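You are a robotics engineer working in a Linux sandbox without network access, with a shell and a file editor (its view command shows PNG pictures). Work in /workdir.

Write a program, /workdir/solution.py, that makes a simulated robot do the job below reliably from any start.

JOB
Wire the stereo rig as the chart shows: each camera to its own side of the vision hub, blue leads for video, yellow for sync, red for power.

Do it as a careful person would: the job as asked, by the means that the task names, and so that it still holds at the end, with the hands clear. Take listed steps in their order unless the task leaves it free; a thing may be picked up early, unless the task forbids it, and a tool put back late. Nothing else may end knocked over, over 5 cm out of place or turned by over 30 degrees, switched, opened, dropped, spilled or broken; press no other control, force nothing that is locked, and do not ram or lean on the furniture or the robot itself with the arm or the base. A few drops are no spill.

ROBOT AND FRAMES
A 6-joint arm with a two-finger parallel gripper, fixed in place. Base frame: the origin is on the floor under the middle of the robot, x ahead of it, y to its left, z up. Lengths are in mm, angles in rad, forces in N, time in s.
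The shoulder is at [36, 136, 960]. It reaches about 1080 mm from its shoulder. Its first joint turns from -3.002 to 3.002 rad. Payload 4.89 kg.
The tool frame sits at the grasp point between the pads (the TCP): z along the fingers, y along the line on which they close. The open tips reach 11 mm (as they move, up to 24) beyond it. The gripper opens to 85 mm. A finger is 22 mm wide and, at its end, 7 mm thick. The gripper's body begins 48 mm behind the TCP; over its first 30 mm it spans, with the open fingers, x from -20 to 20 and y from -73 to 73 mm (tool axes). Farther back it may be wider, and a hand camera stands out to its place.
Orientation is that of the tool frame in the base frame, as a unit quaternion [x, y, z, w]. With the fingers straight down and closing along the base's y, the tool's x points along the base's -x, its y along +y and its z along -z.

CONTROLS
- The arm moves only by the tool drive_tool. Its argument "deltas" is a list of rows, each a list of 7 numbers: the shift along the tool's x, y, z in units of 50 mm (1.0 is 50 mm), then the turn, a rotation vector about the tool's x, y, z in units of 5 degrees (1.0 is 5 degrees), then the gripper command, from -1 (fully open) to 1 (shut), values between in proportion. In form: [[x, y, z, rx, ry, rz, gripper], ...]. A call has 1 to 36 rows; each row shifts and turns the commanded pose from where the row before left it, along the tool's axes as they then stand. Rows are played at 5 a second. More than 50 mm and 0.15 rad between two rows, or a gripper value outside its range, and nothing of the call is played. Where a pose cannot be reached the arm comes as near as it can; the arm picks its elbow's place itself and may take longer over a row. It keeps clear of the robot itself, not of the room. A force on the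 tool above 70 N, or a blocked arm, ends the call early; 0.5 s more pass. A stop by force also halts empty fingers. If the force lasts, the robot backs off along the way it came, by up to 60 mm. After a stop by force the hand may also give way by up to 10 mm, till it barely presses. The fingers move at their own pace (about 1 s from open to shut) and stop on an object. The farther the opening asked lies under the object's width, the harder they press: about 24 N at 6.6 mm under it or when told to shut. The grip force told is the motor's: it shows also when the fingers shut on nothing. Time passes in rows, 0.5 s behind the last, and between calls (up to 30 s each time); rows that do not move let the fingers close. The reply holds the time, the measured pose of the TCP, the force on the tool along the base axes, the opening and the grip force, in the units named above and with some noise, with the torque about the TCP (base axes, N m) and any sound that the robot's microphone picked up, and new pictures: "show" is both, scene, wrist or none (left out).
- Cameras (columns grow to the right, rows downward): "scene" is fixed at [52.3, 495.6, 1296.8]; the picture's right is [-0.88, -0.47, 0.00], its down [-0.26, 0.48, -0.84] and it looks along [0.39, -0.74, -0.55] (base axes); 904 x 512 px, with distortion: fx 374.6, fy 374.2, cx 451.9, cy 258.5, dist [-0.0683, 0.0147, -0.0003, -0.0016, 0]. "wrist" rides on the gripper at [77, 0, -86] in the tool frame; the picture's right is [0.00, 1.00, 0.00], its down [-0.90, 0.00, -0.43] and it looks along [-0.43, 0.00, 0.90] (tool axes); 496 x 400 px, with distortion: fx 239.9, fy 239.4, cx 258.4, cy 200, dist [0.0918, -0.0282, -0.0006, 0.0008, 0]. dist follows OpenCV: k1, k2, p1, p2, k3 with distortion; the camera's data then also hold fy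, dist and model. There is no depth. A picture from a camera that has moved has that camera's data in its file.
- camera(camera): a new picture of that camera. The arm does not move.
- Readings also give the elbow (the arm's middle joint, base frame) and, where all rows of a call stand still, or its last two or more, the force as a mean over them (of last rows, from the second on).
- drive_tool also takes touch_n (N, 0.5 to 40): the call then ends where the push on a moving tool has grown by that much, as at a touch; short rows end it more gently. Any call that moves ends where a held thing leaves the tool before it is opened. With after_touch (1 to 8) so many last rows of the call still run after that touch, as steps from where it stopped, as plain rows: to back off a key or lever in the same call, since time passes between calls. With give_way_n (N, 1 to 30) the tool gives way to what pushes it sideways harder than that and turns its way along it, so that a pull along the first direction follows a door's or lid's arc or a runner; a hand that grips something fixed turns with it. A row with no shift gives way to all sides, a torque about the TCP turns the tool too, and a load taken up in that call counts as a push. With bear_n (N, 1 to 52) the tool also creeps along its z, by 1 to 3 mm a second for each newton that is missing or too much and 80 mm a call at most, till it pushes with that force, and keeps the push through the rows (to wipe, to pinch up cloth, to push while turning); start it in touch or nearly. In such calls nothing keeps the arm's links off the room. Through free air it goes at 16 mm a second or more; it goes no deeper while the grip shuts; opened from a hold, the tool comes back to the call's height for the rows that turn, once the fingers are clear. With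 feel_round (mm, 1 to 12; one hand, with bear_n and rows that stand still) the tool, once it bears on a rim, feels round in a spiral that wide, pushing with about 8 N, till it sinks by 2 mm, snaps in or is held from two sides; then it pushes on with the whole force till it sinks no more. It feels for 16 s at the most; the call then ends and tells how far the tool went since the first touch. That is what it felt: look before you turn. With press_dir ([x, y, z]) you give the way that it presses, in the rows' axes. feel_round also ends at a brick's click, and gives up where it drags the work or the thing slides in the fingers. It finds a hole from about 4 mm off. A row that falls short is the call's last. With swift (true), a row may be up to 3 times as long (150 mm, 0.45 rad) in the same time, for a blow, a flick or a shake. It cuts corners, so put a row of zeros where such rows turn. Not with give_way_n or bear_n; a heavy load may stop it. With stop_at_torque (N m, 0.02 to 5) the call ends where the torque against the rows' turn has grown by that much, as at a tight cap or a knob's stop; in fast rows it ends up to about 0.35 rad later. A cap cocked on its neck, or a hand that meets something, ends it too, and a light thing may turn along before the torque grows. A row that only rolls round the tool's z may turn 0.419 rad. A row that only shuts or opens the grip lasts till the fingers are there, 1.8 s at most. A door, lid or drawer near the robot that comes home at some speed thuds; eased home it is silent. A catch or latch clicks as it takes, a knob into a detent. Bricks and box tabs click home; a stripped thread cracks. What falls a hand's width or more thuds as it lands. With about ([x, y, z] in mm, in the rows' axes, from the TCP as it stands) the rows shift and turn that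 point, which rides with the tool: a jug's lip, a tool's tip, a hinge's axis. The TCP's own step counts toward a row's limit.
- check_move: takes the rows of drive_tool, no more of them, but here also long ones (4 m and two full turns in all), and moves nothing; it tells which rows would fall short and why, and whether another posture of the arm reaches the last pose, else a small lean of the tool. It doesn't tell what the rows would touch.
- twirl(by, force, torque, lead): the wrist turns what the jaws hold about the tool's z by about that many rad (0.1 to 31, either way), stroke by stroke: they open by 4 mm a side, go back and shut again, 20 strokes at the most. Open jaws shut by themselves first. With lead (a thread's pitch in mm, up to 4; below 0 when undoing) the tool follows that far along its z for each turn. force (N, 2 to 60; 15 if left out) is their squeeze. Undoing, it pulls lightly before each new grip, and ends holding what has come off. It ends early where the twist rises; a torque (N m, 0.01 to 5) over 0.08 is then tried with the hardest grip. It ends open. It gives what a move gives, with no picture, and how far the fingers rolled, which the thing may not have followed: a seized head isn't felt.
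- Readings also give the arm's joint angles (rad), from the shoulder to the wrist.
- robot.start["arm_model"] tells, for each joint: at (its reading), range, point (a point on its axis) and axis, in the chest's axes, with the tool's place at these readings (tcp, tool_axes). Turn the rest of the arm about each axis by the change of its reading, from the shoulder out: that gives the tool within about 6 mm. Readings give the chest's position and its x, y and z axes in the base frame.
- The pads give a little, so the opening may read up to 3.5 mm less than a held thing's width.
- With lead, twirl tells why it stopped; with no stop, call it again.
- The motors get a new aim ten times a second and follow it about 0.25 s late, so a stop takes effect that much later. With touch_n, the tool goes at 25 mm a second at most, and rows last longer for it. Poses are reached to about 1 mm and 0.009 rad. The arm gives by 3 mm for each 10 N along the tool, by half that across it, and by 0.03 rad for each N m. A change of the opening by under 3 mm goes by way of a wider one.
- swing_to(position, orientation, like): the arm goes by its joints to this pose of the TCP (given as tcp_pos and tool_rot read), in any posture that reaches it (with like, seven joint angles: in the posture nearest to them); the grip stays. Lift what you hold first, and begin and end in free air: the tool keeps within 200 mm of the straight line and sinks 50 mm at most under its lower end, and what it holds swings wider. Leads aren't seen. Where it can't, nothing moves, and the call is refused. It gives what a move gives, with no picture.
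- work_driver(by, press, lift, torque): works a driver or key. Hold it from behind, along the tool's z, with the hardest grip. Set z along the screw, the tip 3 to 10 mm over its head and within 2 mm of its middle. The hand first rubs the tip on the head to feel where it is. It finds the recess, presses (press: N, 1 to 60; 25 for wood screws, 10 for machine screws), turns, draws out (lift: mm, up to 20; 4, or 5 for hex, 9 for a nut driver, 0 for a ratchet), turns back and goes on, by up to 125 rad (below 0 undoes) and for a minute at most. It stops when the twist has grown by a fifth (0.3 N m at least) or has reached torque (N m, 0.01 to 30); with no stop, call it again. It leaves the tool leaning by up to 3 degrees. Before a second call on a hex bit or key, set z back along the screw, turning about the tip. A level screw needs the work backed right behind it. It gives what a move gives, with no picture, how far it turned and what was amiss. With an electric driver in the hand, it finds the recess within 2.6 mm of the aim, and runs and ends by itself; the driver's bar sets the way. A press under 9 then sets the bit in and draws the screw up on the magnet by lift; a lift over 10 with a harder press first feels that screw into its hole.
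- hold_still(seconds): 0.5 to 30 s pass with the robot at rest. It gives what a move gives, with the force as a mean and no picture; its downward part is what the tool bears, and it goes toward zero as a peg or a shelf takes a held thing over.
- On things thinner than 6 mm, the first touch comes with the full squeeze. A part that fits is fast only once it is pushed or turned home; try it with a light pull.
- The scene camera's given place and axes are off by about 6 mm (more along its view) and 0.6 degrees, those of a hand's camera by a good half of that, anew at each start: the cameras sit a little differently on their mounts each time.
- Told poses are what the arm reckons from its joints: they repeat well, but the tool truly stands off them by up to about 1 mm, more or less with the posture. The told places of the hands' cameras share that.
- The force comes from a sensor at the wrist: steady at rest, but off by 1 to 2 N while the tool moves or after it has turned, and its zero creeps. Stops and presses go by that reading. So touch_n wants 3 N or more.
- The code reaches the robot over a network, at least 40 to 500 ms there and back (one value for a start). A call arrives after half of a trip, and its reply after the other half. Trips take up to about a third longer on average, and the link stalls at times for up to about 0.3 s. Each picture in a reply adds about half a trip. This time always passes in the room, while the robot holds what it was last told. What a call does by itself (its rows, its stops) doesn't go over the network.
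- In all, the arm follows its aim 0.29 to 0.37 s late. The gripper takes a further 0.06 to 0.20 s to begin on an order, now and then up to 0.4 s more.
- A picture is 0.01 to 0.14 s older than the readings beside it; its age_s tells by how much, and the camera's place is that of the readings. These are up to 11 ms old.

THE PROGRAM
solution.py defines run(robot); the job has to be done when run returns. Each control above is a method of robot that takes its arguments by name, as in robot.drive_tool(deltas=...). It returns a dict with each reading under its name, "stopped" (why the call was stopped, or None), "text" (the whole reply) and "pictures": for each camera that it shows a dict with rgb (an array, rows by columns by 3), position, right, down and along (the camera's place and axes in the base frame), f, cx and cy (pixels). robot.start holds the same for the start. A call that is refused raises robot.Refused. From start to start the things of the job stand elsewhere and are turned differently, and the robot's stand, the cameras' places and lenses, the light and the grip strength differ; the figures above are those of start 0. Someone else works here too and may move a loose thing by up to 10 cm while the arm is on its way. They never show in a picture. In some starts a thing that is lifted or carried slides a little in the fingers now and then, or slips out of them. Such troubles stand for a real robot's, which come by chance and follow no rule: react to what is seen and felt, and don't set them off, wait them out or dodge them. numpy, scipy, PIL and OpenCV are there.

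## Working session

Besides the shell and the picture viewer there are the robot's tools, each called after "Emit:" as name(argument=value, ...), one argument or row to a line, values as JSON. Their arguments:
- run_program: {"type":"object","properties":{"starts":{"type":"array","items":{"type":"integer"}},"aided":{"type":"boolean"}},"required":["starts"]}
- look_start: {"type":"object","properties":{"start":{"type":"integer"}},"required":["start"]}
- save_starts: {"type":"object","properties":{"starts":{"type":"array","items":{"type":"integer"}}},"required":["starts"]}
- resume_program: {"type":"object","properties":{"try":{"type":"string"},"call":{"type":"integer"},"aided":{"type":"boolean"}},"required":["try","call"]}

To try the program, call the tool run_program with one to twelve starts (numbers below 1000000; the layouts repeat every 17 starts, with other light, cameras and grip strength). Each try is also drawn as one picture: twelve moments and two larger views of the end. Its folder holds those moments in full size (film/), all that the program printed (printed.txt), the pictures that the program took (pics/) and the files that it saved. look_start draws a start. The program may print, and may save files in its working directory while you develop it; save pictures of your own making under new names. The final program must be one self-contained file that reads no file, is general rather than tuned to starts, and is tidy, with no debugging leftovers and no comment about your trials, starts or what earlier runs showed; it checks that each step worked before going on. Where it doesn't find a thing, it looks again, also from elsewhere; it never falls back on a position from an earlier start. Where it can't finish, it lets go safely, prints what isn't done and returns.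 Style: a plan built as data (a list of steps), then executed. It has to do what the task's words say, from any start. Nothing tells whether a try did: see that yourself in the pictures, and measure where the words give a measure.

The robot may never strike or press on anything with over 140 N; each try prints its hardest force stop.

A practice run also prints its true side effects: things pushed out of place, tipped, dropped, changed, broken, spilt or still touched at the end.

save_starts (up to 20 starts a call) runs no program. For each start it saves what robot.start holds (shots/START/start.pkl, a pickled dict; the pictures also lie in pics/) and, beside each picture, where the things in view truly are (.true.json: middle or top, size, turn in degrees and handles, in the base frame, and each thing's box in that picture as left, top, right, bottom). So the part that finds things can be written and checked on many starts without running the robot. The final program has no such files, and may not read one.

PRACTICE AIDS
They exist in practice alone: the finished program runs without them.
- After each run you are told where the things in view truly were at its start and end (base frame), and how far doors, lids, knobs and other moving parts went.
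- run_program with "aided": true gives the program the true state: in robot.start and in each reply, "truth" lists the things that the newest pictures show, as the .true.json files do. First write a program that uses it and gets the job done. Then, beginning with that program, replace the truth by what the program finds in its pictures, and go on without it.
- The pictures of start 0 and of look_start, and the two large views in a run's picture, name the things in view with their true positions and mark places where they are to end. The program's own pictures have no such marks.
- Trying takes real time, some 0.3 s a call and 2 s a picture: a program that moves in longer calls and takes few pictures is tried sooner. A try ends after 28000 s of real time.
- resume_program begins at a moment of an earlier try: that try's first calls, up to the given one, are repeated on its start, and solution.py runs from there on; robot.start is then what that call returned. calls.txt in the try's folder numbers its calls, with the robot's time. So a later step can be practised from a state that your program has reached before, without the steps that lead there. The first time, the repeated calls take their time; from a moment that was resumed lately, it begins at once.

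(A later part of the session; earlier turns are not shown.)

View /tmp/m1.png

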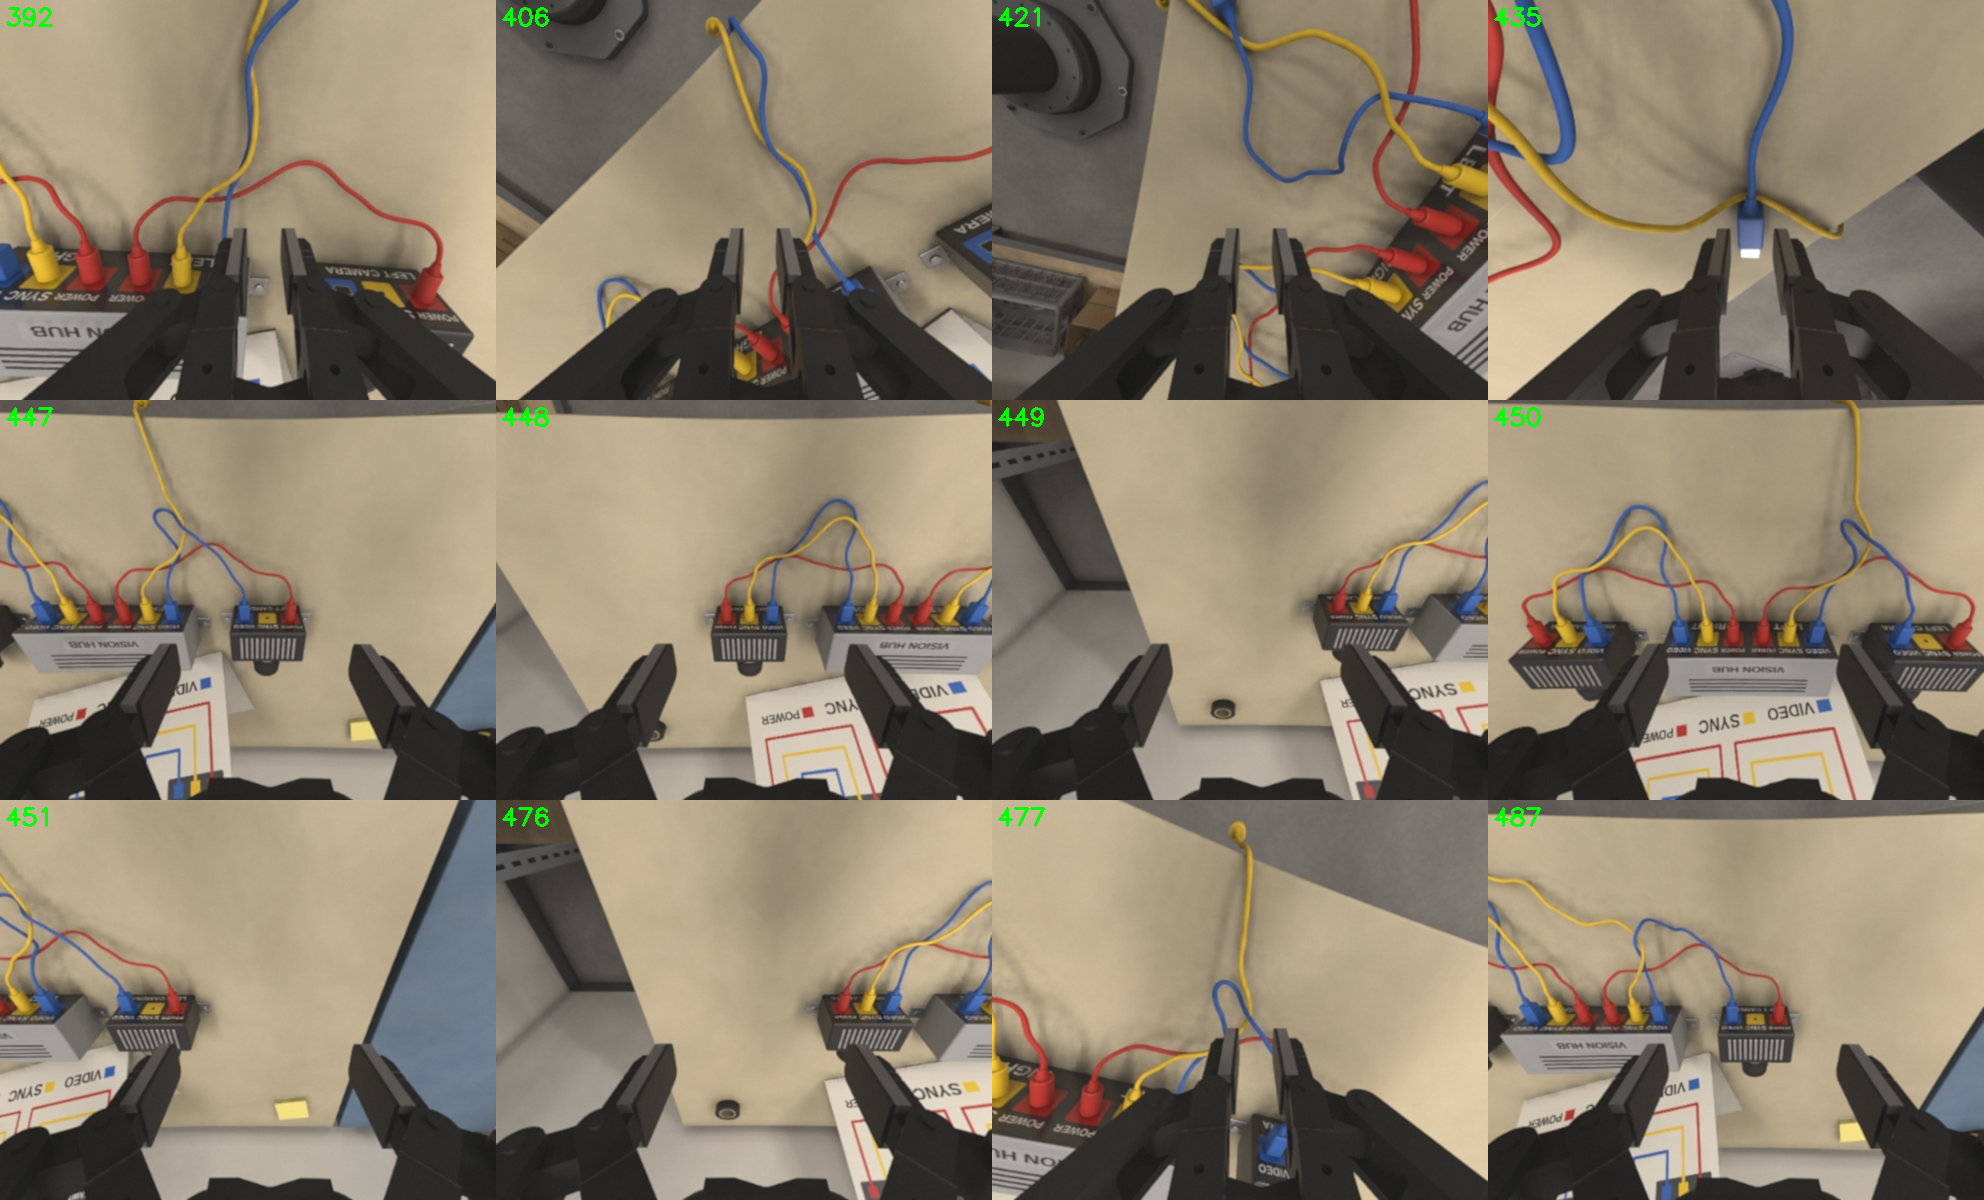

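View /tmp/m2.png

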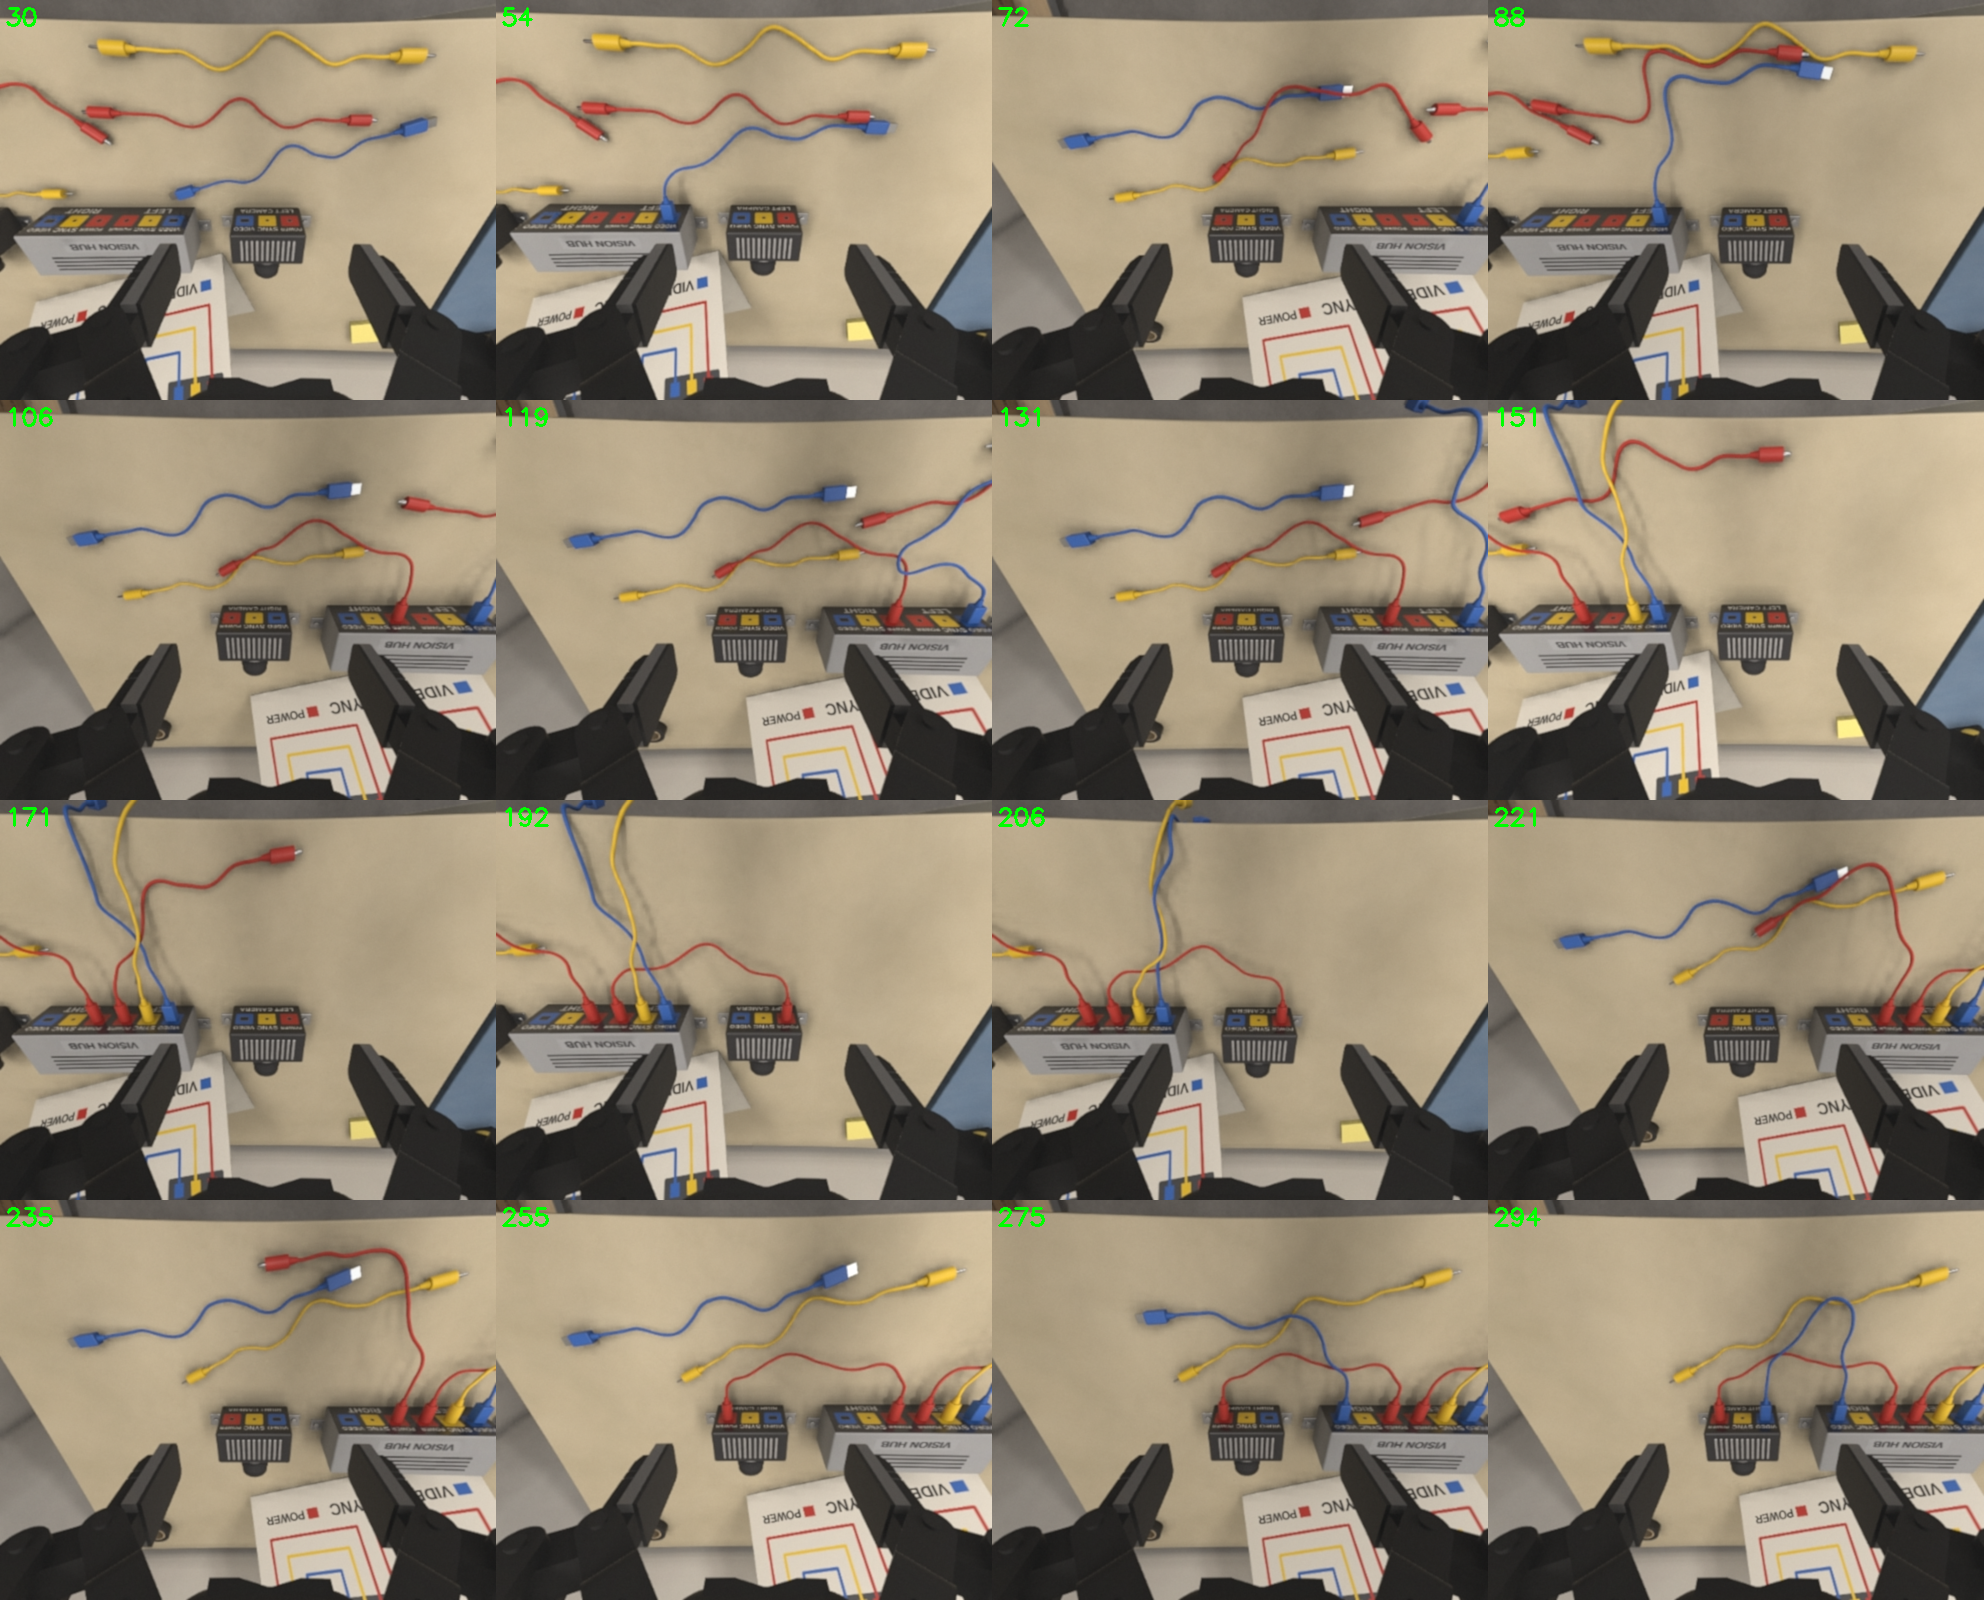

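```bash
cd /workdir && sed -n 420,720p solution.py
```

```text
    """Fit a plug's outline to the pictures. Gives the plug and the share of its outline that is off.

    spread tells how far it may shift and turn along its own axes; a zero holds that value fixed.
    """
    spread = np.array(spread, float)
    free, change = spread > 0, np.zeros(6)

    def misfit(values, evidence, blur):
        change[free] = values
        return np.r_[values / spread[free], lacking_colour(plug.moved(change), evidence, blur)]

    for blur in rounds:
        evidence = edge_evidence(plug.moved(change), views, blur)
        if not evidence:
            return plug, 1.0
        change[free] = least_squares(misfit, change[free], x_scale=spread[free], loss="soft_l1", f_scale=0.5,
                                     max_nfev=20, ftol=1e-4, args=(evidence, blur)).x
    evidence = edge_evidence(plug.moved(change), views, rounds[-1])
    if not evidence:
        return plug, 1.0
    lack = lacking_colour(plug.moved(change), evidence, rounds[-1])
    return plug.moved(change), float(np.mean(lack > 0.7) + 0.4 * np.mean(lack < -0.7))


def spot_plugs(view, colour, level, zone):
    """Rough poses of the plugs that lie on the bench in this picture, with scores up to 1."""
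    own = view.soft[colour] * (1 - view.hidden)
    thickness = cv2.distanceTransform((own > 0.5).astype(np.uint8), cv2.DIST_L2, 5)
    rows, columns = np.nonzero((thickness > 2.5) & (thickness >= ndimage.maximum_filter(thickness, 3) - 0.5))
    if not len(rows):
        return []
    spots = view.on_level(np.c_[columns, rows], level + RADIUS)
    scale = (spots - view.position) @ view.axes[:, 2] / view.focal[0]
    spots = spots[(thickness[rows, columns] * scale > 5.5) & zone(spots)]
    spots = spots[np.unique(np.round(spots / 1.5), axis=0, return_index=True)[1]][:4000]
    if not len(spots):
        return []
    body = [(x, y, 0) for x in (-12, -6, 0, 6, 12) for y in (-5, 0, 5)]
    cord = [(x, 0, 0) for x in (-20, -23, -26, -29, -32)]
    around = [(x, y, 0) for x in (-10, 0, 10) for y in (-14, 14)] + [(-25, y, 0) for y in (-8, 8)]
    ahead = [(x, y, 0) for x in (23, 27) for y in (-3, 0, 3)]
    yaws = np.radians(np.arange(0, 360, 5))
    scores = np.array([sum(weight * view.sampler(spots[:, None] + np.array(samples) @ frame(yaw).T)(own).mean(axis=1)
                           for samples, weight in ((body, 0.7), (cord, 0.3), (around, -0.3), (ahead, -0.2)))
                       for yaw in yaws])
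    found = []
    for index in np.argsort(-scores.max(axis=0)):
        score, yaw = scores[:, index].max(), yaws[scores[:, index].argmax()]
        taken = any((np.abs((spots[index] - plug.middle) @ plug.axes)[:2] < (28, 12)).all() for plug, _ in found)
        if score > 0.6 and not taken:
            found.append((Plug(colour, spots[index] + heading(yaw) * BODY / 2, frame(yaw)), score))
    return found[:7]


def plug_in_socket(view, socket):
    """The plug that the picture shows in this socket, home or standing out of it, or None."""
    square = socket.mouth + (CUBE * [0, SQUARE, SQUARE]) @ socket.box.axes.T
    view.hide([square], 1)
    fits = [fit_plug(socket.seated_plug().moved([-out, 0, 0, 0, 0, 0]), [view], [4, 1, 0, 0, 0, 0])
            for out in (0, 5, 10)]
    plug, off = min(fits, key=lambda fit: fit[1])
    out, aside, _ = (socket.mouth - plug.front) @ plug.axes
    if off > 0.15 or abs(aside) > 3.0 or not -2.5 < out < PIN[plug.colour]:
        return None
    return socket.seated_plug().moved([-max(out, 0), 0, 0, 0, 0, 0])


def lies_on_side(plug, view):
    """Whether a video plug shows the narrow side of its flat pin. The steel is colder in colour than the bench."""
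    across, ahead = np.meshgrid(np.arange(-12, 12.1, 0.5), np.arange(5, 11.1, 1.0))
    points = plug.front + np.dstack([ahead, across, np.full(ahead.shape, 4.0)]) @ plug.axes.T
    red, _, blue = view.sampler(points)(view.rgb).mean(axis=0).T
    warmth = (red - blue) / (red + blue + 10)
    steel, bench = np.median(warmth[20:29]), np.median(np.r_[warmth[:6], warmth[-6:]])
    return bench - steel > 0.04 and 0.5 * np.clip((bench - warmth[6:-6]) / (bench - steel), 0, 1).sum() < 10


@dataclass(eq=False)
class Lead:
    """Two plugs, loose or seated, and the cable's course from the first to the second."""
    colour: str
    ends: list
    course: np.ndarray
    side: str = None

    @property
    def link(self):
        return self.side, self.colour

    @property
    def loose(self):
        return [plug for plug in self.ends if not plug.socket]

    def mate(self, plug):
        return max(self.ends, key=lambda end: length(end.middle - plug.middle))

    def course_from(self, plug):
        return self.course if self.mate(plug) is self.ends[1] else self.course[::-1]


class Rig:
    """The three boxes with their sockets, and the bench in front of them."""

    def __init__(self, boxes):
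        self.boxes = boxes
        self.hub = boxes[0]
        self.sockets = [Socket(box, *entry) for box in boxes for entry in box.layout]

    @property
    def level(self):
        return self.hub.origin[2] - SOCKET_HEIGHT

    def local(self, points):
        """(into the boxes, to the left, above the bench) from the hub's middle."""
        return (points - self.hub.origin) @ self.hub.axes + SOCKET_HEIGHT * UP

    def place(self, local):
        return self.hub.origin + (np.asarray(local, float) - SOCKET_HEIGHT * UP) @ self.hub.axes.T

    def in_front(self, points):
        local = self.local(points)
        return (local[..., 0] > -430) & (local[..., 0] < np.where(np.abs(local[..., 1]) < 310, 55, 150)) \
            & (np.abs(local[..., 1]) < 660)

    def pair(self, link):
        """The hub's socket and the camera's socket that one lead joins."""
        return [socket for socket in self.sockets if (socket.side, socket.colour) == link]

    def linked(self, link):
        return all(socket.filled for socket in self.pair(link))

    def outside_loop(self, link, points):
        """Roughly how far points lie outside the half ellipse that this lead forms when both its ends are in."""
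        first, second = (self.local(socket.mouth)[1] for socket in self.pair(link))
        half = abs(first - second) / 2
        depth = np.sqrt(max(2 * (CABLE / np.pi) ** 2 - half ** 2, 0)) + 6
        local = self.local(points)
        out, along = np.maximum(-local[..., 0] - BODY - BOOT, 1), local[..., 1] - (first + second) / 2
        return np.hypot(out, along) * (1 - 1 / np.hypot(out / depth, along / half))

    def seated(self):
        return [socket.seated_plug() for socket in self.sockets if socket.filled]

    def mask(self, view):
        """Hide the boxes and the seated plugs, whose colours are not those of loose leads."""
        view.hide([box.corners() for box in self.boxes], 0)
        view.hide([plug.parts()[0] for plug in self.seated()], 2)
        return view

    def clearance(self, points):
        """The distance from each point to the nearest box or seated plug."""
        distances = [box.distance(points) for box in self.boxes]
        for plug in self.seated():
            local = (points - plug.front) @ plug.axes
            local[..., 0] -= np.clip(local[..., 0], -BODY - BOOT - 10, 0)
            distances.append(length(local) - RADIUS)
        return np.min(distances, axis=0)


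class Survey:
    """What lies on the bench, from a few pictures taken from above."""
    CELL = 2.0

    def __init__(self, rig, views):
        self.rig = rig
        ahead, left = np.meshgrid(np.arange(-430, 150, self.CELL), np.arange(-660, 660, self.CELL), indexing="ij")
        self.cells = rig.place(np.dstack([ahead, left, np.full(ahead.shape, 3.0)]))
        self.zone = rig.in_front(self.cells)
        self.slant = np.full(ahead.shape, np.inf)                # of the best look at each cell
        self.best = {colour: np.zeros(ahead.shape, np.float32) for colour in COLOURS}
        self.any = {colour: np.zeros(ahead.shape, np.float32) for colour in COLOURS}
        self.plugs, self.free, self.eyes = [], {}, [view.position for view in views]
        sighted = sorted((entry for view in views for entry in self.sight_plugs(view)), key=lambda entry: entry[0])
        for _, plug in sighted:
            room = 4 - sum(other.colour == plug.colour for other in self.plugs + rig.seated())
            if room > 0 and not any(other.colour == plug.colour and length(other.middle - plug.middle) < 13
                                    for other in self.plugs):
                self.plugs.append(plug)
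        for view in views:
            self.add(view)
        self.leads = [lead for colour in COLOURS for lead in self.trace(colour)]

    def sight_plugs(self, view):
        for colour in COLOURS:
            for rough, score in spot_plugs(view, colour, self.rig.level, self.rig.in_front):
                plug, off = fit_plug(rough, [view], [6, 6, 0, 0, 0, 0.3], rounds=(0.8,))
                covered = view.sampler(plug.parts()[0][None])(view.hidden, 1.0).mean()
                if off < 0.22 and covered < 0.4:
                    yield off + covered - 0.3 * score + length(plug.middle - view.position) / 3000, plug

    def add(self, view):
        """Enter the cables that a picture shows; the plugs' bodies are left out."""
        read = view.sampler(self.cells)
        seen = self.zone & (read(view.hidden, 1.0) < 0.5)
        sight = self.cells - view.position
        slant = length(sight[..., :2]) / -sight[..., 2] - sight[..., 2] / 400
        better = seen & (slant <= self.slant)
        self.slant[better] = slant[better]
        for colour in COLOURS:
            bodies = view.outline([plug.parts()[0] for plug in self.plugs if plug.colour == colour], 2)
            self.any[colour] = np.maximum(self.any[colour], read(view.soft[colour]) * seen)
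            self.best[colour][better] = read(view.soft[colour] * (1 - bodies))[better]

    def cell_of(self, point):
        index = np.round((self.rig.local(point)[..., :2] - (-430, -660)) / self.CELL).astype(int)
        return tuple(np.moveaxis(np.clip(index, 0, np.array(self.zone.shape) - 1), -1, 0))

    def trace(self, colour):
        """Pair up the plugs of one colour by following the cables between them."""
        ends = [plug for plug in self.plugs if plug.colour == colour]
        for side in SIDES:
            filled = [socket for socket in self.rig.pair((side, colour)) if socket.filled]
            if len(filled) == 1:
                ends.append(filled[0].seated_plug())
        if not ends:
            return []
        own = np.maximum(np.clip(self.best[colour] / 0.5, 0, 1), np.clip(self.any[colour] / 0.5, 0, 0.92))
        for stub in (end.behind(BODY + BOOT + 8) for end in ends if end.socket):
            for eye in self.eyes:           # a cable leaves its socket high up, so it shows farther from the camera
                beyond = (stub - eye) * (stub[2] - self.rig.level - 3) / (eye[2] - stub[2])
                own[self.cell_of(np.linspace(stub, stub + beyond, 60))] = 1
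        covered = ndimage.binary_dilation(sum(self.any[other] for other in COLOURS if other != colour) > 0.3)
        toll = 1 + (1 - own) * np.select([np.isinf(self.slant), covered], [2.0, 3.5], 12.0)
        near = own > 0.5
        for end in ends:
            near[self.cell_of(end.tail)] = True
        near = ndimage.distance_transform_edt(~near) * self.CELL < 40
        node = np.full(near.shape, -1)
        node[near] = np.arange(near.sum())
        links = []
        for step in ((0, 1), (1, 0), (1, 1), (1, -1)):
            beside, toll_beside = (np.roll(grid, step, (0, 1)) for grid in (node, toll))
            both = near & (beside >= 0)
            both[[0, -1]] = both[:, [0, -1]] = False
            links.append(((toll + toll_beside)[both] * np.hypot(*step) * self.CELL / 2, node[both], beside[both]))
        weights, starts, stops = (np.concatenate(column) for column in zip(*links))
        tails = [node[self.cell_of(end.tail)] for end in ends]
        totals, previous = dijkstra(sparse.csr_matrix((weights, (starts, stops)), shape=(near.sum(),) * 2),
                                    directed=False, indices=tails, return_predecessors=True)
        points, options = self.cells[near], {}
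        expected = sum(not self.rig.linked((side, colour)) for side in SIDES)

        def way_to(i, last):
            nodes = [last]
            while nodes[-1] != tails[i]:
                nodes.append(previous[i, nodes[-1]])
            return points[nodes], ndimage.gaussian_filter1d(points[nodes], 2.0, axis=0, mode="nearest")

        for i in range(len(ends)):
            for j in range(i):
                if np.isinf(totals[i, tails[j]]) or (ends[i].socket and ends[j].socket):
                    continue
                steps, course = way_to(i, tails[j])
                gaps = totals[i, tails[j]] - arc_lengths(steps)[-1]
                doubt = gaps + 4 * max(0.0, abs(arc_lengths(course)[-1] - CABLE) - 25)
                if ends[i].socket:          # a lead that is in on one side cannot end far over on the other
                    towards = np.sign(self.rig.local(ends[i].front)[1])
                    doubt += 4 * max(0.0, -towards * self.rig.local(ends[j].middle)[1] - 70)
                if doubt < 700 or (expected == 1 and len(ends) == 2):
                    options[i, j] = 700 - doubt, Lead(colour, [ends[j], ends[i]], course)
        choices = [[pair] for pair in options] + [[a, b] for a in options for b in options if len({*a, *b}) == 4]
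        chosen = max(choices, key=lambda pairs: sum(options[pair][0] for pair in pairs), default=[])
        leads = [options[pair][1] for pair in chosen]
        # where a plug's mate isn't seen, the cable is taken to go straight on from where it is lost from sight
        for i in sorted(set(range(len(ends))).difference(*chosen), reverse=True):
            followed = np.where((own[near] > 0.5) & (totals[i] < 1.15 * CABLE), totals[i], 0)
            if followed.max() > 0.3 * CABLE and len(leads) < expected:
                course = way_to(i, followed.argmax())[1]
                yaw = bearing(course[0] - course[:8][-1])
                unseen = np.arange(CABLE - arc_lengths(course)[-1], 0, -self.CELL)
                course = np.vstack([course[0] + unseen[:, None] * heading(yaw), course])
                guess = Plug(colour, course[0] + (BODY + BOOT) * heading(yaw), frame(yaw))
                leads.append(Lead(colour, [guess, ends[i]], course))
        return leads

    def clutter(self, near, reach, but=None):
        """Points that cables and plugs take up around a place, and which of them are on cables of which colour."""
        row, column = self.cell_of(near)
        span = int(reach / self.CELL)
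        window = np.s_[max(row - span, 0):row + span + 1, max(column - span, 0):column + span + 1]
        groups = {colour: self.cells[window][self.best[colour][window] > 0.45] for colour in COLOURS}
        groups["plugs"] = np.vstack([np.zeros((0, 3))] + [
            plug.footprint() for plug in self.plugs
            if plug is not but and length(plug.middle - near) < reach + 30])
        return groups

    def free_around(self, lead):
        """For each cell, the distance to anything that is not part of this lead."""
        if lead not in self.free:
            own = np.zeros(self.zone.shape, bool)
            own[self.cell_of(np.vstack([lead.course] + [plug.footprint() for plug in lead.ends]))] = True
            own = ndimage.binary_dilation(own, iterations=4)
            taken = np.any([(self.best[colour] > 0.45) & ~(own & (colour == lead.colour)) for colour in COLOURS], 0)
            for plug in self.plugs:
                if plug.colour != lead.colour or all(length(plug.middle - end.middle) > 10 for end in lead.ends):
                    taken[self.cell_of(plug.footprint())] = True
            self.free[lead] = ndimage.distance_transform_edt(~taken) * self.CELL
        return self.free[lead]


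def bench_edge(rig, views):
```

```bash
cd /workdir && sed -n 720,1180p solution.py
```

```text
def bench_edge(rig, views):
    """Where the bench top ends towards the robot, in the rig's frame."""
    ahead, left = np.meshgrid(np.arange(-60.0, -430, -2), np.arange(-400.0, 400, 8), indexing="ij")
    points = rig.place(np.dstack([ahead, left, 0 * ahead]))
    bare = np.zeros(ahead.shape, bool)
    for view in views:
        read = view.sampler(points)
        seen, warmth = read(view.hidden, 1.0) < 0.5, read(view.chroma["yellow"])
        bare |= seen & (warmth > 0.5 * np.median(warmth[:40][seen[:40]]))
    ends = np.nonzero(bare.mean(axis=1) < 0.3)[0]
    return float(ahead[ends[0] if len(ends) else -1, 0])


# ---------------------------------------------------------------- the arm

CLICKS = {"snap", "click"}          # what a plug sounds like as it goes home; it comes out with a "pop"


class Arm:
    """Moves the tool along poses in the base frame and takes the hand camera's pictures."""
    OPEN = 85.0

    def __init__(self, robot):
        self.robot = robot
        self.reading = robot.start
        self.aim = self.pose                     # the pose last commanded
        self.gap = self.OPEN                     # the opening last commanded
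        self.heard = set()                       # the words for the sounds picked up
        self.wary = False                        # set while the hand may be caught in something
        self.mount = np.zeros(6)                 # how the hand camera sits, against what is told
        eye = View(robot.start["pictures"]["wrist"])
        self.eye = (eye.position - self.aim[0]) @ self.aim[1], self.aim[1].T @ eye.axes
        model = robot.start["arm_model"]
        points, axes = np.array(model["point"]), np.array(model["axis"])
        self.pivot = np.array(robot.start["chest position"]) + points[0]
        self.span = length(points[3] - points[1] - axes[1] * ((points[3] - points[1]) @ axes[1]))
        self.span += length(points[4] - points[3])
        self.sideways = (points[5] - points[0]) @ axes[1]
        self.wrist = abs((points[6] - points[5]) @ axes[5])
        self.hand = (np.array(model["tcp"]) - points[5]) @ axes[6]

    @property
    def pose(self):
        return (np.array(self.reading["tcp_pos"], float),
                Rotation.from_quat(self.reading["tool_rot"]).as_matrix())

    @property
    def force(self):
        return np.array(self.reading["contact_force"], float)

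    def reaches(self, position, axes, spare=12.0):
        """Whether the arm reaches this pose, elbow up and with the last joint inside its range."""
        centre = position - self.hand * axes[:, 2] - self.pivot
        radius = length(centre[:2])
        if radius < 290:
            return False
        hinge = heading(bearing(centre) - np.arcsin(self.sideways / radius) + np.pi / 2)
        link = np.cross(axes[:, 2], hinge)
        link /= length(link)
        stretch = length(centre - self.wrist * link - self.sideways * hinge)
        return stretch < self.span - spare and -axes[:, 0] @ link > np.cos(2.85)

    def drive(self, rows, **options):
        """Play rows of (shift in mm, turn in rad) in the tool's axes. Gives why it stopped, or None."""
        grip = float(np.clip(1 - 2 * self.gap / self.OPEN, -1, 1))
        deltas = [[*map(float, row[:3] / 50), *map(float, np.degrees(row[3:]) / 5), grip] for row in rows]
        try:
            self.reading = self.robot.drive_tool(deltas=deltas, **options)
        except self.robot.Refused as refusal:
            raise Trouble(f"a move was refused ({refusal})") from refusal
        self.heard |= {sound for sound in CLICKS | {"pop"} if sound in str(self.reading.get("heard"))}
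        position, axes = self.aim
        for row in rows:
            position, axes = position + axes @ row[:3], axes @ turn(row[3:])
        fell_short = "out of reach" in self.reading["text"] or length(self.pose[0] - position) > 15
        stopped = self.reading["stopped"] or ("out of reach" if fell_short else None)
        self.aim = self.pose if stopped or "bear_n" in options else (position, axes)
        return stopped

    def move(self, *poses, speed=220.0, rest=0, **options):
        """Go through the poses on straight lines, then stand for so many rows. Gives why it stopped."""
        rows = []
        position, axes = self.aim
        for goal, goal_axes in poses:
            twist = Rotation.from_matrix(axes.T @ goal_axes).as_rotvec()
            count = int(max(length(goal - position) / (speed / 5), length(twist) / 0.145)) + 1
            rows += [np.r_[(goal - position) @ axes @ turn(twist * i / count), twist] / count for i in range(count)]
            position, axes = goal, goal_axes
        rows += [np.zeros(6)] * rest
        while len(rows) > 36:
            stopped = self.drive(rows[:30], **{key: value for key, value in options.items() if key != "show"})
            if stopped:
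                return stopped
            rows = rows[30:]
        return self.drive(rows, **options)

    def travel(self, *poses, **options):
        """A move through free air, which has to arrive. After one that was stopped, it feels its way."""
        stopped = self.move(*poses, **({"touch_n": 12.0} if self.wary else {}) | options)
        self.wary = bool(self.reading["stopped"])
        (position, axes), (aimed, aimed_axes) = self.pose, self.aim
        twist = Rotation.from_matrix(aimed_axes.T @ axes).as_rotvec()
        if stopped or length(position - aimed) > 6 or length(twist) > 0.06:
            self.aim = position, axes
            raise Trouble(f"the arm did not arrive ({stopped})")
        trust = 0.3 if length(position - aimed) < 1.5 and length(twist) < 0.015 else 0.9
        self.aim = aimed + trust * (position - aimed), aimed_axes @ turn(trust * twist)

    def shift(self, vector, **options):
        return self.move((self.aim[0] + vector, self.aim[1]), **options)

    def grip(self, gap):
        """Set the opening and give the one that was reached."""
        self.gap = gap
        self.drive([np.zeros(6)])
        return self.reading["finger_gap"]

    def wound_yaw(self, position, axes):
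        """The tool's yaw at this pose, counted on from where the last joint is in the middle of its range."""
        ahead = bearing(position - self.hand * axes[:, 2] - self.pivot) - 0.17
        return ahead + wrap(bearing(axes[:, 1]) - np.pi / 2 - ahead)

    def route(self, position, axes, height):
        """Poses that lead to a pose by way of at least this height, turning the way the wrist can."""
        start, start_axes = self.aim
        lifted = np.r_[start[:2], max(start[2], height)]
        above = np.r_[position[:2], max(position[2], height)]
        poses = [(lifted, start_axes)] if lifted[2] > start[2] + 1 else []
        first, last = self.wound_yaw(start, start_axes), self.wound_yaw(position, axes)
        if abs(last - first) > 2.0:
            poses += [(lifted + part * (above - lifted), tool_axes(first + part * (last - first), 0.2))
                      for part in (1 / 3, 2 / 3)]
        if above[2] > position[2] + 1:
            poses.append((above, axes))
        return poses + [(position, axes)]

    def look(self, *poses, rest=1, **options):
        """Travel through the poses and take a picture with the hand camera."""
        self.travel(*poses, rest=rest, show="wrist", **options)
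        return self.view()

    def view(self):
        """The hand camera's picture in the last reply, with the fingers masked."""
        view = View(self.reading["pictures"]["wrist"], self.mount)
        position, axes = self.pose
        view.hide([position + part @ axes.T for part in gripper_parts(self.reading["finger_gap"])], 1)
        view.hidden[int(0.91 * view.size[1]):] = 1
        return view

    def aimed_at(self, target, axes, distance, below=0.0):
        """The pose that shows the target at this distance, this angle below the picture's middle."""
        sight = self.eye[1] @ [0, np.sin(below), np.cos(below)]
        return target - axes @ (self.eye[0] + distance * sight), axes


# ---------------------------------------------------------------- where to take hold

TILTS = np.radians([12, 19, 26])
SKIM = 1.1                      # finger tips over the bench
NECK = BODY + 13.5              # the pads' middle, behind the plug's front, when they pinch the boot
NOSE = -13.0                    # the same when they pinch the pin
LEAN = np.radians(26)           # the most that the hand can be rolled and still pinch a boot on the bench
SHIFT_COST = 1.8                # of a move that only rearranges a lead; a plain plugging costs nothing


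@dataclass
class Grasp:
    position: np.ndarray
    axes: np.ndarray
    gap: float
    crowding: float = 0.0           # the cost of what else the fingers may touch

    def backed_off(self, distance):
        return self.position - distance * self.axes[:, 2], self.axes


@dataclass
class Move:
    """One handling of a lead: a plug goes into a socket, or the lead is drawn aside by a shift."""
    cost: float
    lead: Lead
    spot: np.ndarray
    grasp: Grasp
    plug: Plug = None               # None where the bare cable is pinched
    socket: Socket = None
    grip: float = None              # where a plug is pinched
    shift: np.ndarray = None


def holding(plug, tilt, grip, gap):
    """The grasp with the pads' middle so far behind the plug's front, as deep as the bench allows."""
    axes = tool_axes(plug.yaw, tilt + plug.pitch)
    tip = plug.behind(grip) + UP * (SKIM - RADIUS + 11 * abs(np.sin(tilt + plug.pitch)))
    return Grasp(tip - finger_tip(WIDTH[plug.colour]) * axes[:, 2], axes, gap)


def pinching(plug, grip, roll, facing):
    """The grasp of a plug by its boot or its pin, with the hand rolled about the plug's axis."""
    axes = tool_axes(plug.yaw + facing, 0.0, roll)
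    return Grasp(plug.behind(grip) - (finger_tip(8.0) - 2.9 - 0.6 * abs(roll)) * axes[:, 2], axes, 12.0)


def placing(held, goal):
    """The tool's pose that has the held plug at the goal."""
    axes = goal.axes @ held.axes.T
    return goal.front - axes @ held.front, axes


def towed(middles, yaws, anchors, leash):
    """Middles and yaws of plugs after their cables, of this length, were drawn to the anchors."""
    lines = (middles - anchors) * FLAT
    drawn = np.maximum(0, length(lines) - leash)
    swing = wrap(np.arctan2(lines[:, 1], lines[:, 0]) - yaws)
    return middles - lines * (drawn / length(lines))[:, None], yaws + swing * (1 - np.exp(-drawn / 25))


def trailing(course, plug, shifts):
    """Middles and yaws of a plug after the start of the course that leads to it went by each shift."""
    arcs = arc_lengths(course)
    middles, yaws = np.tile(plug.middle, (len(shifts), 1)), np.full(len(shifts), plug.yaw)
    if arcs[-1] < 50:
        return middles + shifts, yaws
    anchor = course[np.searchsorted(arcs, 35)]       # the stretch next to the fingers is stiff
    leash = max(0.92 * (arcs[-1] - 35) + BOOT + BODY / 2, length((plug.middle - anchor) * FLAT))
    for part in np.linspace(0, 1, 13)[1:]:
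        middles, yaws = towed(middles, yaws, anchor + part * shifts, leash)
    return middles, yaws


class Planner:
    """Chooses the next move for one survey of the bench.

    A lead that is begun is finished next, unless it would close its loop round another plug: a plug that is
    lifted from inside a loop winds that round the fingers. A plug with no room for the hand is drawn clear first.
    """

    def __init__(self, arm, survey, edge, shunned):
        self.arm, self.survey, self.rig, self.edge, self.shunned = arm, survey, survey.rig, edge, shunned

    # ---- grasps

    def fits(self, gap, *poses):
        """Whether the hand gets to all these poses without meeting a box or a seated plug."""
        points = hand_points(gap)
        return all(self.arm.reaches(position, axes) and self.rig.clearance(position + points @ axes.T).min() > 2.0
                   for position, axes in poses)

    def usable(self, grasp, shift=np.zeros(3)):
        """Whether the hand can come down to the grasp, make this shift and leave again."""
        way = [grasp.backed_off(distance) for distance in (0, 20, 45, 75)]
        if shift.any():
            way += [(position + shift, axes) for position, axes in way]
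            way += [(grasp.position + part * shift + 10 * UP, grasp.axes)
                    for part in np.linspace(0, 1, int(length(shift) / 15) + 2)[1:-1]]
        return self.fits(grasp.gap, *way)

    def plug_grasp(self, plug, socket):
        """The least crowded grasp of the plug's body that also serves at the socket, or None."""
        clutter = self.survey.clutter(plug.middle, 50, but=plug)
        local = {name: (points - plug.front) @ frame(plug.yaw) for name, points in clutter.items()}
        own = local[plug.colour]
        local[plug.colour] = own[np.abs(own[:, 1]) > np.where(own[:, 0] < -BODY - 3, 7.0, 10.5)]
        local["plugs"] = local["plugs"] * [1, 0.88, 1]          # they stand higher and get a wider berth
        x, y, _ = np.vstack(list(local.values())).T
        grasps = []
        for tilt in TILTS:
            for spare, grip in ((12, 17), (7, 17), (7, 20), (7, 15)):
                grasp = holding(plug, tilt, grip, WIDTH[plug.colour] + spare)
                in_the_way = (np.abs(x + grip) < 12) & (np.abs(y) < grasp.gap / 2 + 8.5)
                grasp.crowding = 0.4 * max(in_the_way.sum() - 1, 0)
                if grasp.crowding < 3:
                    grasps.append(grasp)
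        home = socket.seated_plug().moved([5, 0, 0, 0, 0, 0])
        return next((grasp for grasp in sorted(grasps, key=lambda grasp: grasp.crowding) if self.usable(grasp)
                     and self.arm.reaches(*placing(plug.seen_from(grasp.position, grasp.axes), home))), None)

    def end_grasps(self, plug, grip, rolls=(0.0, LEAN / 2, -LEAN / 2, LEAN, -LEAN), facings=(0.0, np.pi)):
        """Pinches of the plug's boot or pin, best first. Upright fingers stay above the cables on the bench."""
        clutter = self.survey.clutter(plug.behind(grip), 40, but=plug)
        for grasp in (pinching(plug, grip, roll, facing) for roll in rolls for facing in facings):
            grasp.crowding = 1.0 * (grip == NOSE)
            for name, points in clutter.items():
                x, y, _ = ((points - plug.behind(grip)) @ frame(plug.yaw)).T
                under_hand = -np.sign(y) * (grasp.axes[:, 2] @ plug.axes[:, 1])
                in_the_way = (np.abs(x) < 13) & (np.abs(y) < 15 + 12 * under_hand)
                in_the_way &= (np.abs(y) > 8) | (name != plug.colour)
                grasp.crowding += np.sum(in_the_way * (0.5 if name == "plugs" else 0.03 + 0.2 * (under_hand > 0.1)))
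            if grasp.crowding < 3:
                yield grasp

    def cable_grasps(self, colour, near):
        """Pinches of the cable that passes this point, best first."""
        clutter = self.survey.clutter(near, 44)
        cable = clutter[colour][length(clutter[colour] - near) < 13]
        if len(cable) < 12:
            return
        point = cable.mean(axis=0)
        direction = bearing(np.linalg.svd(cable - point, full_matrices=False)[2][0])
        crowding = 0.0
        for name, points in clutter.items():
            x, y, _ = np.abs((points - point) @ frame(direction)).T
            crowding += np.sum((x < 14) & (y < 19) & ((y > 9) | (name != colour))) * (1.0 if name == "plugs" else 0.2)
        yaws = sorted(direction + np.radians([0, 180, 15, -15, 195, 165]),
                      key=lambda angle: abs(np.sin(angle - direction)) - 0.1 * np.cos(angle - bearing(point)))
        for tilt in np.radians([0, 12, -12, 22]) if crowding < 9 else ():
            for yaw in yaws:
                axes = tool_axes(yaw, tilt)
                tip = np.r_[point[:2], self.rig.level + 0.3 + 11 * abs(np.sin(tilt))]
                yield Grasp(tip - finger_tip(10.0) * axes[:, 2], axes, 18.0, crowding)

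    def pinch(self, colour, spot, plug, grip, shift=np.zeros(3)):
        """The best usable pinch of this plug or, with no plug, of the cable at this spot; or None."""
        grasps = self.end_grasps(plug, grip) if plug else self.cable_grasps(colour, spot)
        return next((grasp for grasp in grasps if self.usable(grasp, shift)), None)

    # ---- judging places and moves

    def margin(self, points):
        """How far points lie inside the part of the bench that is worked on."""
        local = self.rig.local(points)
        return np.minimum(local[..., 0] - self.edge, 570 - np.abs(local[..., 1]))

    def passes_under(self, lead, plug, link):
        """Whether the plug's cable leaves this link's loop beneath it, or by a socket, where that is high up."""
        course = lead.course_from(plug)
        course = course[:1 + np.sum(np.maximum.accumulate(self.rig.outside_loop(link, course)) < 40)]
        best, cells = self.survey.best, self.survey.cell_of(course)
        x, y, _ = np.vstack([(course - socket.mouth) @ socket.box.axes for socket in self.rig.pair(link)]).T
        return link[1] == lead.colour or (best[link[1]][cells] - best[lead.colour][cells]).max() > 0.2 \
            or ((x > -60) & (np.abs(y) < 6)).any()

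    def surmounted(self, lead):
        """The finished loops that a plug of this lead lies in, but can be lifted out of."""
        under = {link: {self.passes_under(lead, plug, link) for plug in lead.loose
                        if self.enclosure(link, lead, plug.middle)} for link in filter(self.rig.linked, LINKS)}
        return [link for link in under if under[link] == {False}]

    def barriers(self, lead):
        """The finished loops that this lead must not be taken across."""
        return set(filter(self.rig.linked, LINKS)).difference(self.surmounted(lead))

    def roominess(self, lead, middles, yaws):
        """How easy a plug of this lead would be to grip at each pose, up to 20; above zero it should work."""
        plug = Plug(lead.colour, np.array([BODY / 2, 0, 0]), np.eye(3))
        grasp = holding(plug, TILTS[0], 17, 24.0)
        frames = Rotation.from_euler("z", yaws[:, None]).as_matrix()

        def placed(points):
            return middles[:, None] + np.einsum("nij,kj->nki", frames, np.array(points, float))

        hand = grasp.position + hand_points(grasp.gap, (0.5,)) @ grasp.axes.T
        hand = hand[hand[:, 2] < 90]
        hand = hand[np.unique(np.round(hand / 12), axis=0, return_index=True)[1]]
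        pads = placed([(x, y, 0) for x in (-12, -2, 8) for y in (-16, -6, 6, 16)] + [(20, 0, 0), (-25, 0, 0)])
        wrists = placed([grasp.position - self.arm.hand * grasp.axes[:, 2]])[:, 0] - self.arm.pivot
        barriers = self.barriers(lead)
        margins = [
            0.7 * (self.rig.clearance(placed(np.vstack([hand, [30, 0, 0]]))).min(axis=1) - 8),
            self.survey.free_around(lead)[self.survey.cell_of(pads)].min(axis=1) - 7,
            self.margin(middles) - 25,
            self.arm.span + self.arm.wrist - 10 - length(wrists),
            100 * (2.6 - np.abs(wrap(yaws - np.arctan2(wrists[:, 1], wrists[:, 0]) + 0.17))),
            *(length(middles - spot) - 10 for spot in self.shunned[lead.colour][-3:]),
            *(np.maximum(self.rig.outside_loop(link, middles) - 15, -25 if link in barriers else 12)
              for link in LINKS if link != lead.link)]
        return np.minimum(np.min(margins, axis=0), 20)

    def enclosure(self, link, lead, spot):
        """How badly this spot of a lead lies within the loop of a link; less so if its sockets are within too."""
        if link == lead.link or self.rig.outside_loop(link, spot) > 12:
            return 0.0
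        nested = link[0] == lead.side and COLOURS.index(lead.colour) < COLOURS.index(link[1])
        return 0.5 if nested else 1.0

    def awkwardness(self, lead, spot):
        """The cost of taking hold here: inside a finished loop, or where it has gone wrong before."""
        trapped = max((self.enclosure(link, lead, spot) for link in self.barriers(lead)), default=0.0)
        beside = any(self.rig.linked(link) and abs(self.rig.outside_loop(link, spot)) < 28 for link in LINKS)
        failures = sum(length(spot - other) < 18 for other in self.shunned[lead.colour])
        return 6.0 * trapped + 0.8 * beside + 2.0 * failures

    def socket_for(self, lead, plug):
        """The end nearer the hub's middle goes into the hub, the other into the camera."""
        hub, camera = self.rig.pair(lead.link)
        mate = lead.mate(plug)
        if mate.socket:
            return camera if mate.socket is hub else hub
        return camera if (plug.middle - mate.middle) @ (camera.mouth - hub.mouth) > 0 else hub

    def aftermath(self, lead, plug, middles, yaws):
        """The cost of plugging this end in while its mate lies loose at each of these poses.

        A cable that is pushed towards the mate may tumble it; one that draws it along may leave it without room.
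        """
        socket = self.socket_for(lead, plug)
        anchor = socket.seated_plug().behind(105)
        bunching = np.maximum(0, 220 - length((middles - anchor) * FLAT)) / (15 if lead.colour == "blue" else 30)
        room = self.roominess(lead, *towed(middles, yaws, anchor, 0.87 * CABLE))
        return bunching + np.clip((5 - room) / 12, 0, 3) + 1.2 * (socket.box is not self.rig.hub)

    def overlaid(self, lead, spot):
        """How much other loose leads weigh on the cable, most where it is near this spot."""
        load = 0.0
        for other in self.survey.leads:
            if other.colour == lead.colour:
                continue
            labels, count = ndimage.label(length(lead.course[:, None] - other.course).min(axis=1) < 2.0)
            for crossing in (lead.course[labels == label] for label in range(1, count + 1)):
                cells = self.survey.cell_of(crossing)
                if (self.survey.best[other.colour][cells] - self.survey.best[lead.colour][cells]).mean() > 0.1:
                    load += 1.2 - length(crossing - spot).min() / CABLE
        return load

    def drawbacks(self, move):
        """What speaks for doing other things before this move."""
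        lead, rig = move.lead, self.rig

        def by_boxes(plug):
            x, y, _ = rig.local(plug.middle)
            return x > -75 and abs(y) < 320

        # what lies near the boxes goes first, before other plugs stand out above it
        local = rig.local(lead.course)
        distance = -np.average(local[:, 0], weights=np.where(np.abs(local[:, 1]) < 280, 1.0, 0.1))
        total = distance / 100 - 2.5 * any(map(by_boxes, lead.loose)) + self.overlaid(lead, move.spot)
        others = [(other, plug) for other in self.survey.leads if other is not lead for plug in other.loose]
        enclosed = sum(self.enclosure(lead.link, other, plug.middle) if self.plugging(other, plug) else 2.0
                       for other, plug in others if self.enclosure(lead.link, other, plug.middle))
        if len(lead.loose) == 1:
            total += 6.0 * enclosed - 3.0
        elif move.socket:
            total += 1.5 * enclosed
        if move.socket:
            total += 3.0 * any(by_boxes(plug) and abs(rig.local(plug.middle)[1] - rig.local(move.socket.mouth)[1]) < 75
                               for _, plug in others)
        return total

    # ---- moves

    def plugging(self, lead, plug):
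        """The move that takes this plug to its socket, or None."""
        socket, mate = self.socket_for(lead, plug), lead.mate(plug)
        grasp = self.plug_grasp(plug, socket) if plug in self.survey.plugs else None
        if grasp is None:
            return None
        cost = grasp.crowding + self.awkwardness(lead, plug.middle)
        if not mate.socket:
            cost += self.aftermath(lead, plug, mate.middle[None], np.array([mate.yaw]))[0]
        return Move(cost, lead, plug.middle, grasp, plug, socket)

    def shift_costs(self, lead, index, fingers, shifts):
        """What it costs to move this point of the course by each shift, with the plugging that is to follow."""
        rig, spot = self.rig, lead.course[index]
        allowed = self.margin(spot + shifts) > 30
        for link in self.barriers(lead):                # the fingers keep to their side of a finished loop
            apart = rig.outside_loop(link, fingers + np.linspace(0, 1, 16)[:, None, None] * shifts)
            apart *= np.sign(apart[0])
            allowed &= apart.min(axis=0) > np.minimum(apart[0], 25) - 5
        poses, cramp, slack, effort = {}, {}, 0.0, 0.005 * length(shifts)
        for plug, course in zip(lead.ends, (lead.course[index::-1], lead.course[index:])):
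            leash = arc_lengths(course)[-1]
```

```bash
cd /workdir && cat dev/t26.py; cat dev/build.sh; ls src; cat runs/023_start204/pics/447_wrist.json; ls shots | head -30; cp solution.py dev/final_023.py
```

```text
# python3 dev/t26.py run:call,call ... : moves the present planner would choose
__name__='x'; exec(open('/workdir/dev/sv.py').read()); exec(open('/workdir/dev/wrap.py').read())
for a in sys.argv[1:]:
    r,cs=a.split(':'); w,C,S=load('runs/'+r)
    for c in map(int,cs.split(',')):
        t=time.time(); sv=restore(w,C,[e for e in S if e[1]==c][-1]); M=[w.planner.best_move(l,[]) for l in sv.leads]; print(r,c,'%.1f'%(time.time()-t))
        for m in sorted(filter(None,M),key=lambda m:m.cost)[:4]: print('  ',_mv(w,m).replace('the ','').replace(' socket','').replace(', ',',').replace(' tilt 12',''))
#!/bin/bash
cd /workdir; cat src/*.py > solution.py; [ "$1" = final ] || cat dev/wrap.py >> solution.py; python3 -c "import solution"
a_head.py
b_shapes.py
c_view.py
d_map.py
e_arm.py
f_plan.py
g_work.py
{"position": [555.4, 324.8, 1079.9], "right": [-0.0012, 1.0, 0.0006], "down": [0.8411, 0.0006, 0.5409], "along": [0.5409, 0.0012, -0.8411], "f": 239.9, "cx": 258.4, "cy": 200.0, "fy": 239.4, "dist": [0.0918, -0.0282, -0.0006, 0.0008, 0], "model": "radial", "age_s": 0.022}0
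1
10
11
12
13
14
15
16
17
18
19
2
20
21
22
23
24
25
26
27
28
29
3
30
31
32
33
39
4
```

Emit:
save_starts(
  starts=[204],
)

```text
shots/204: start.pkl, pics/000_scene.true.json, pics/000_wrist.true.json
```

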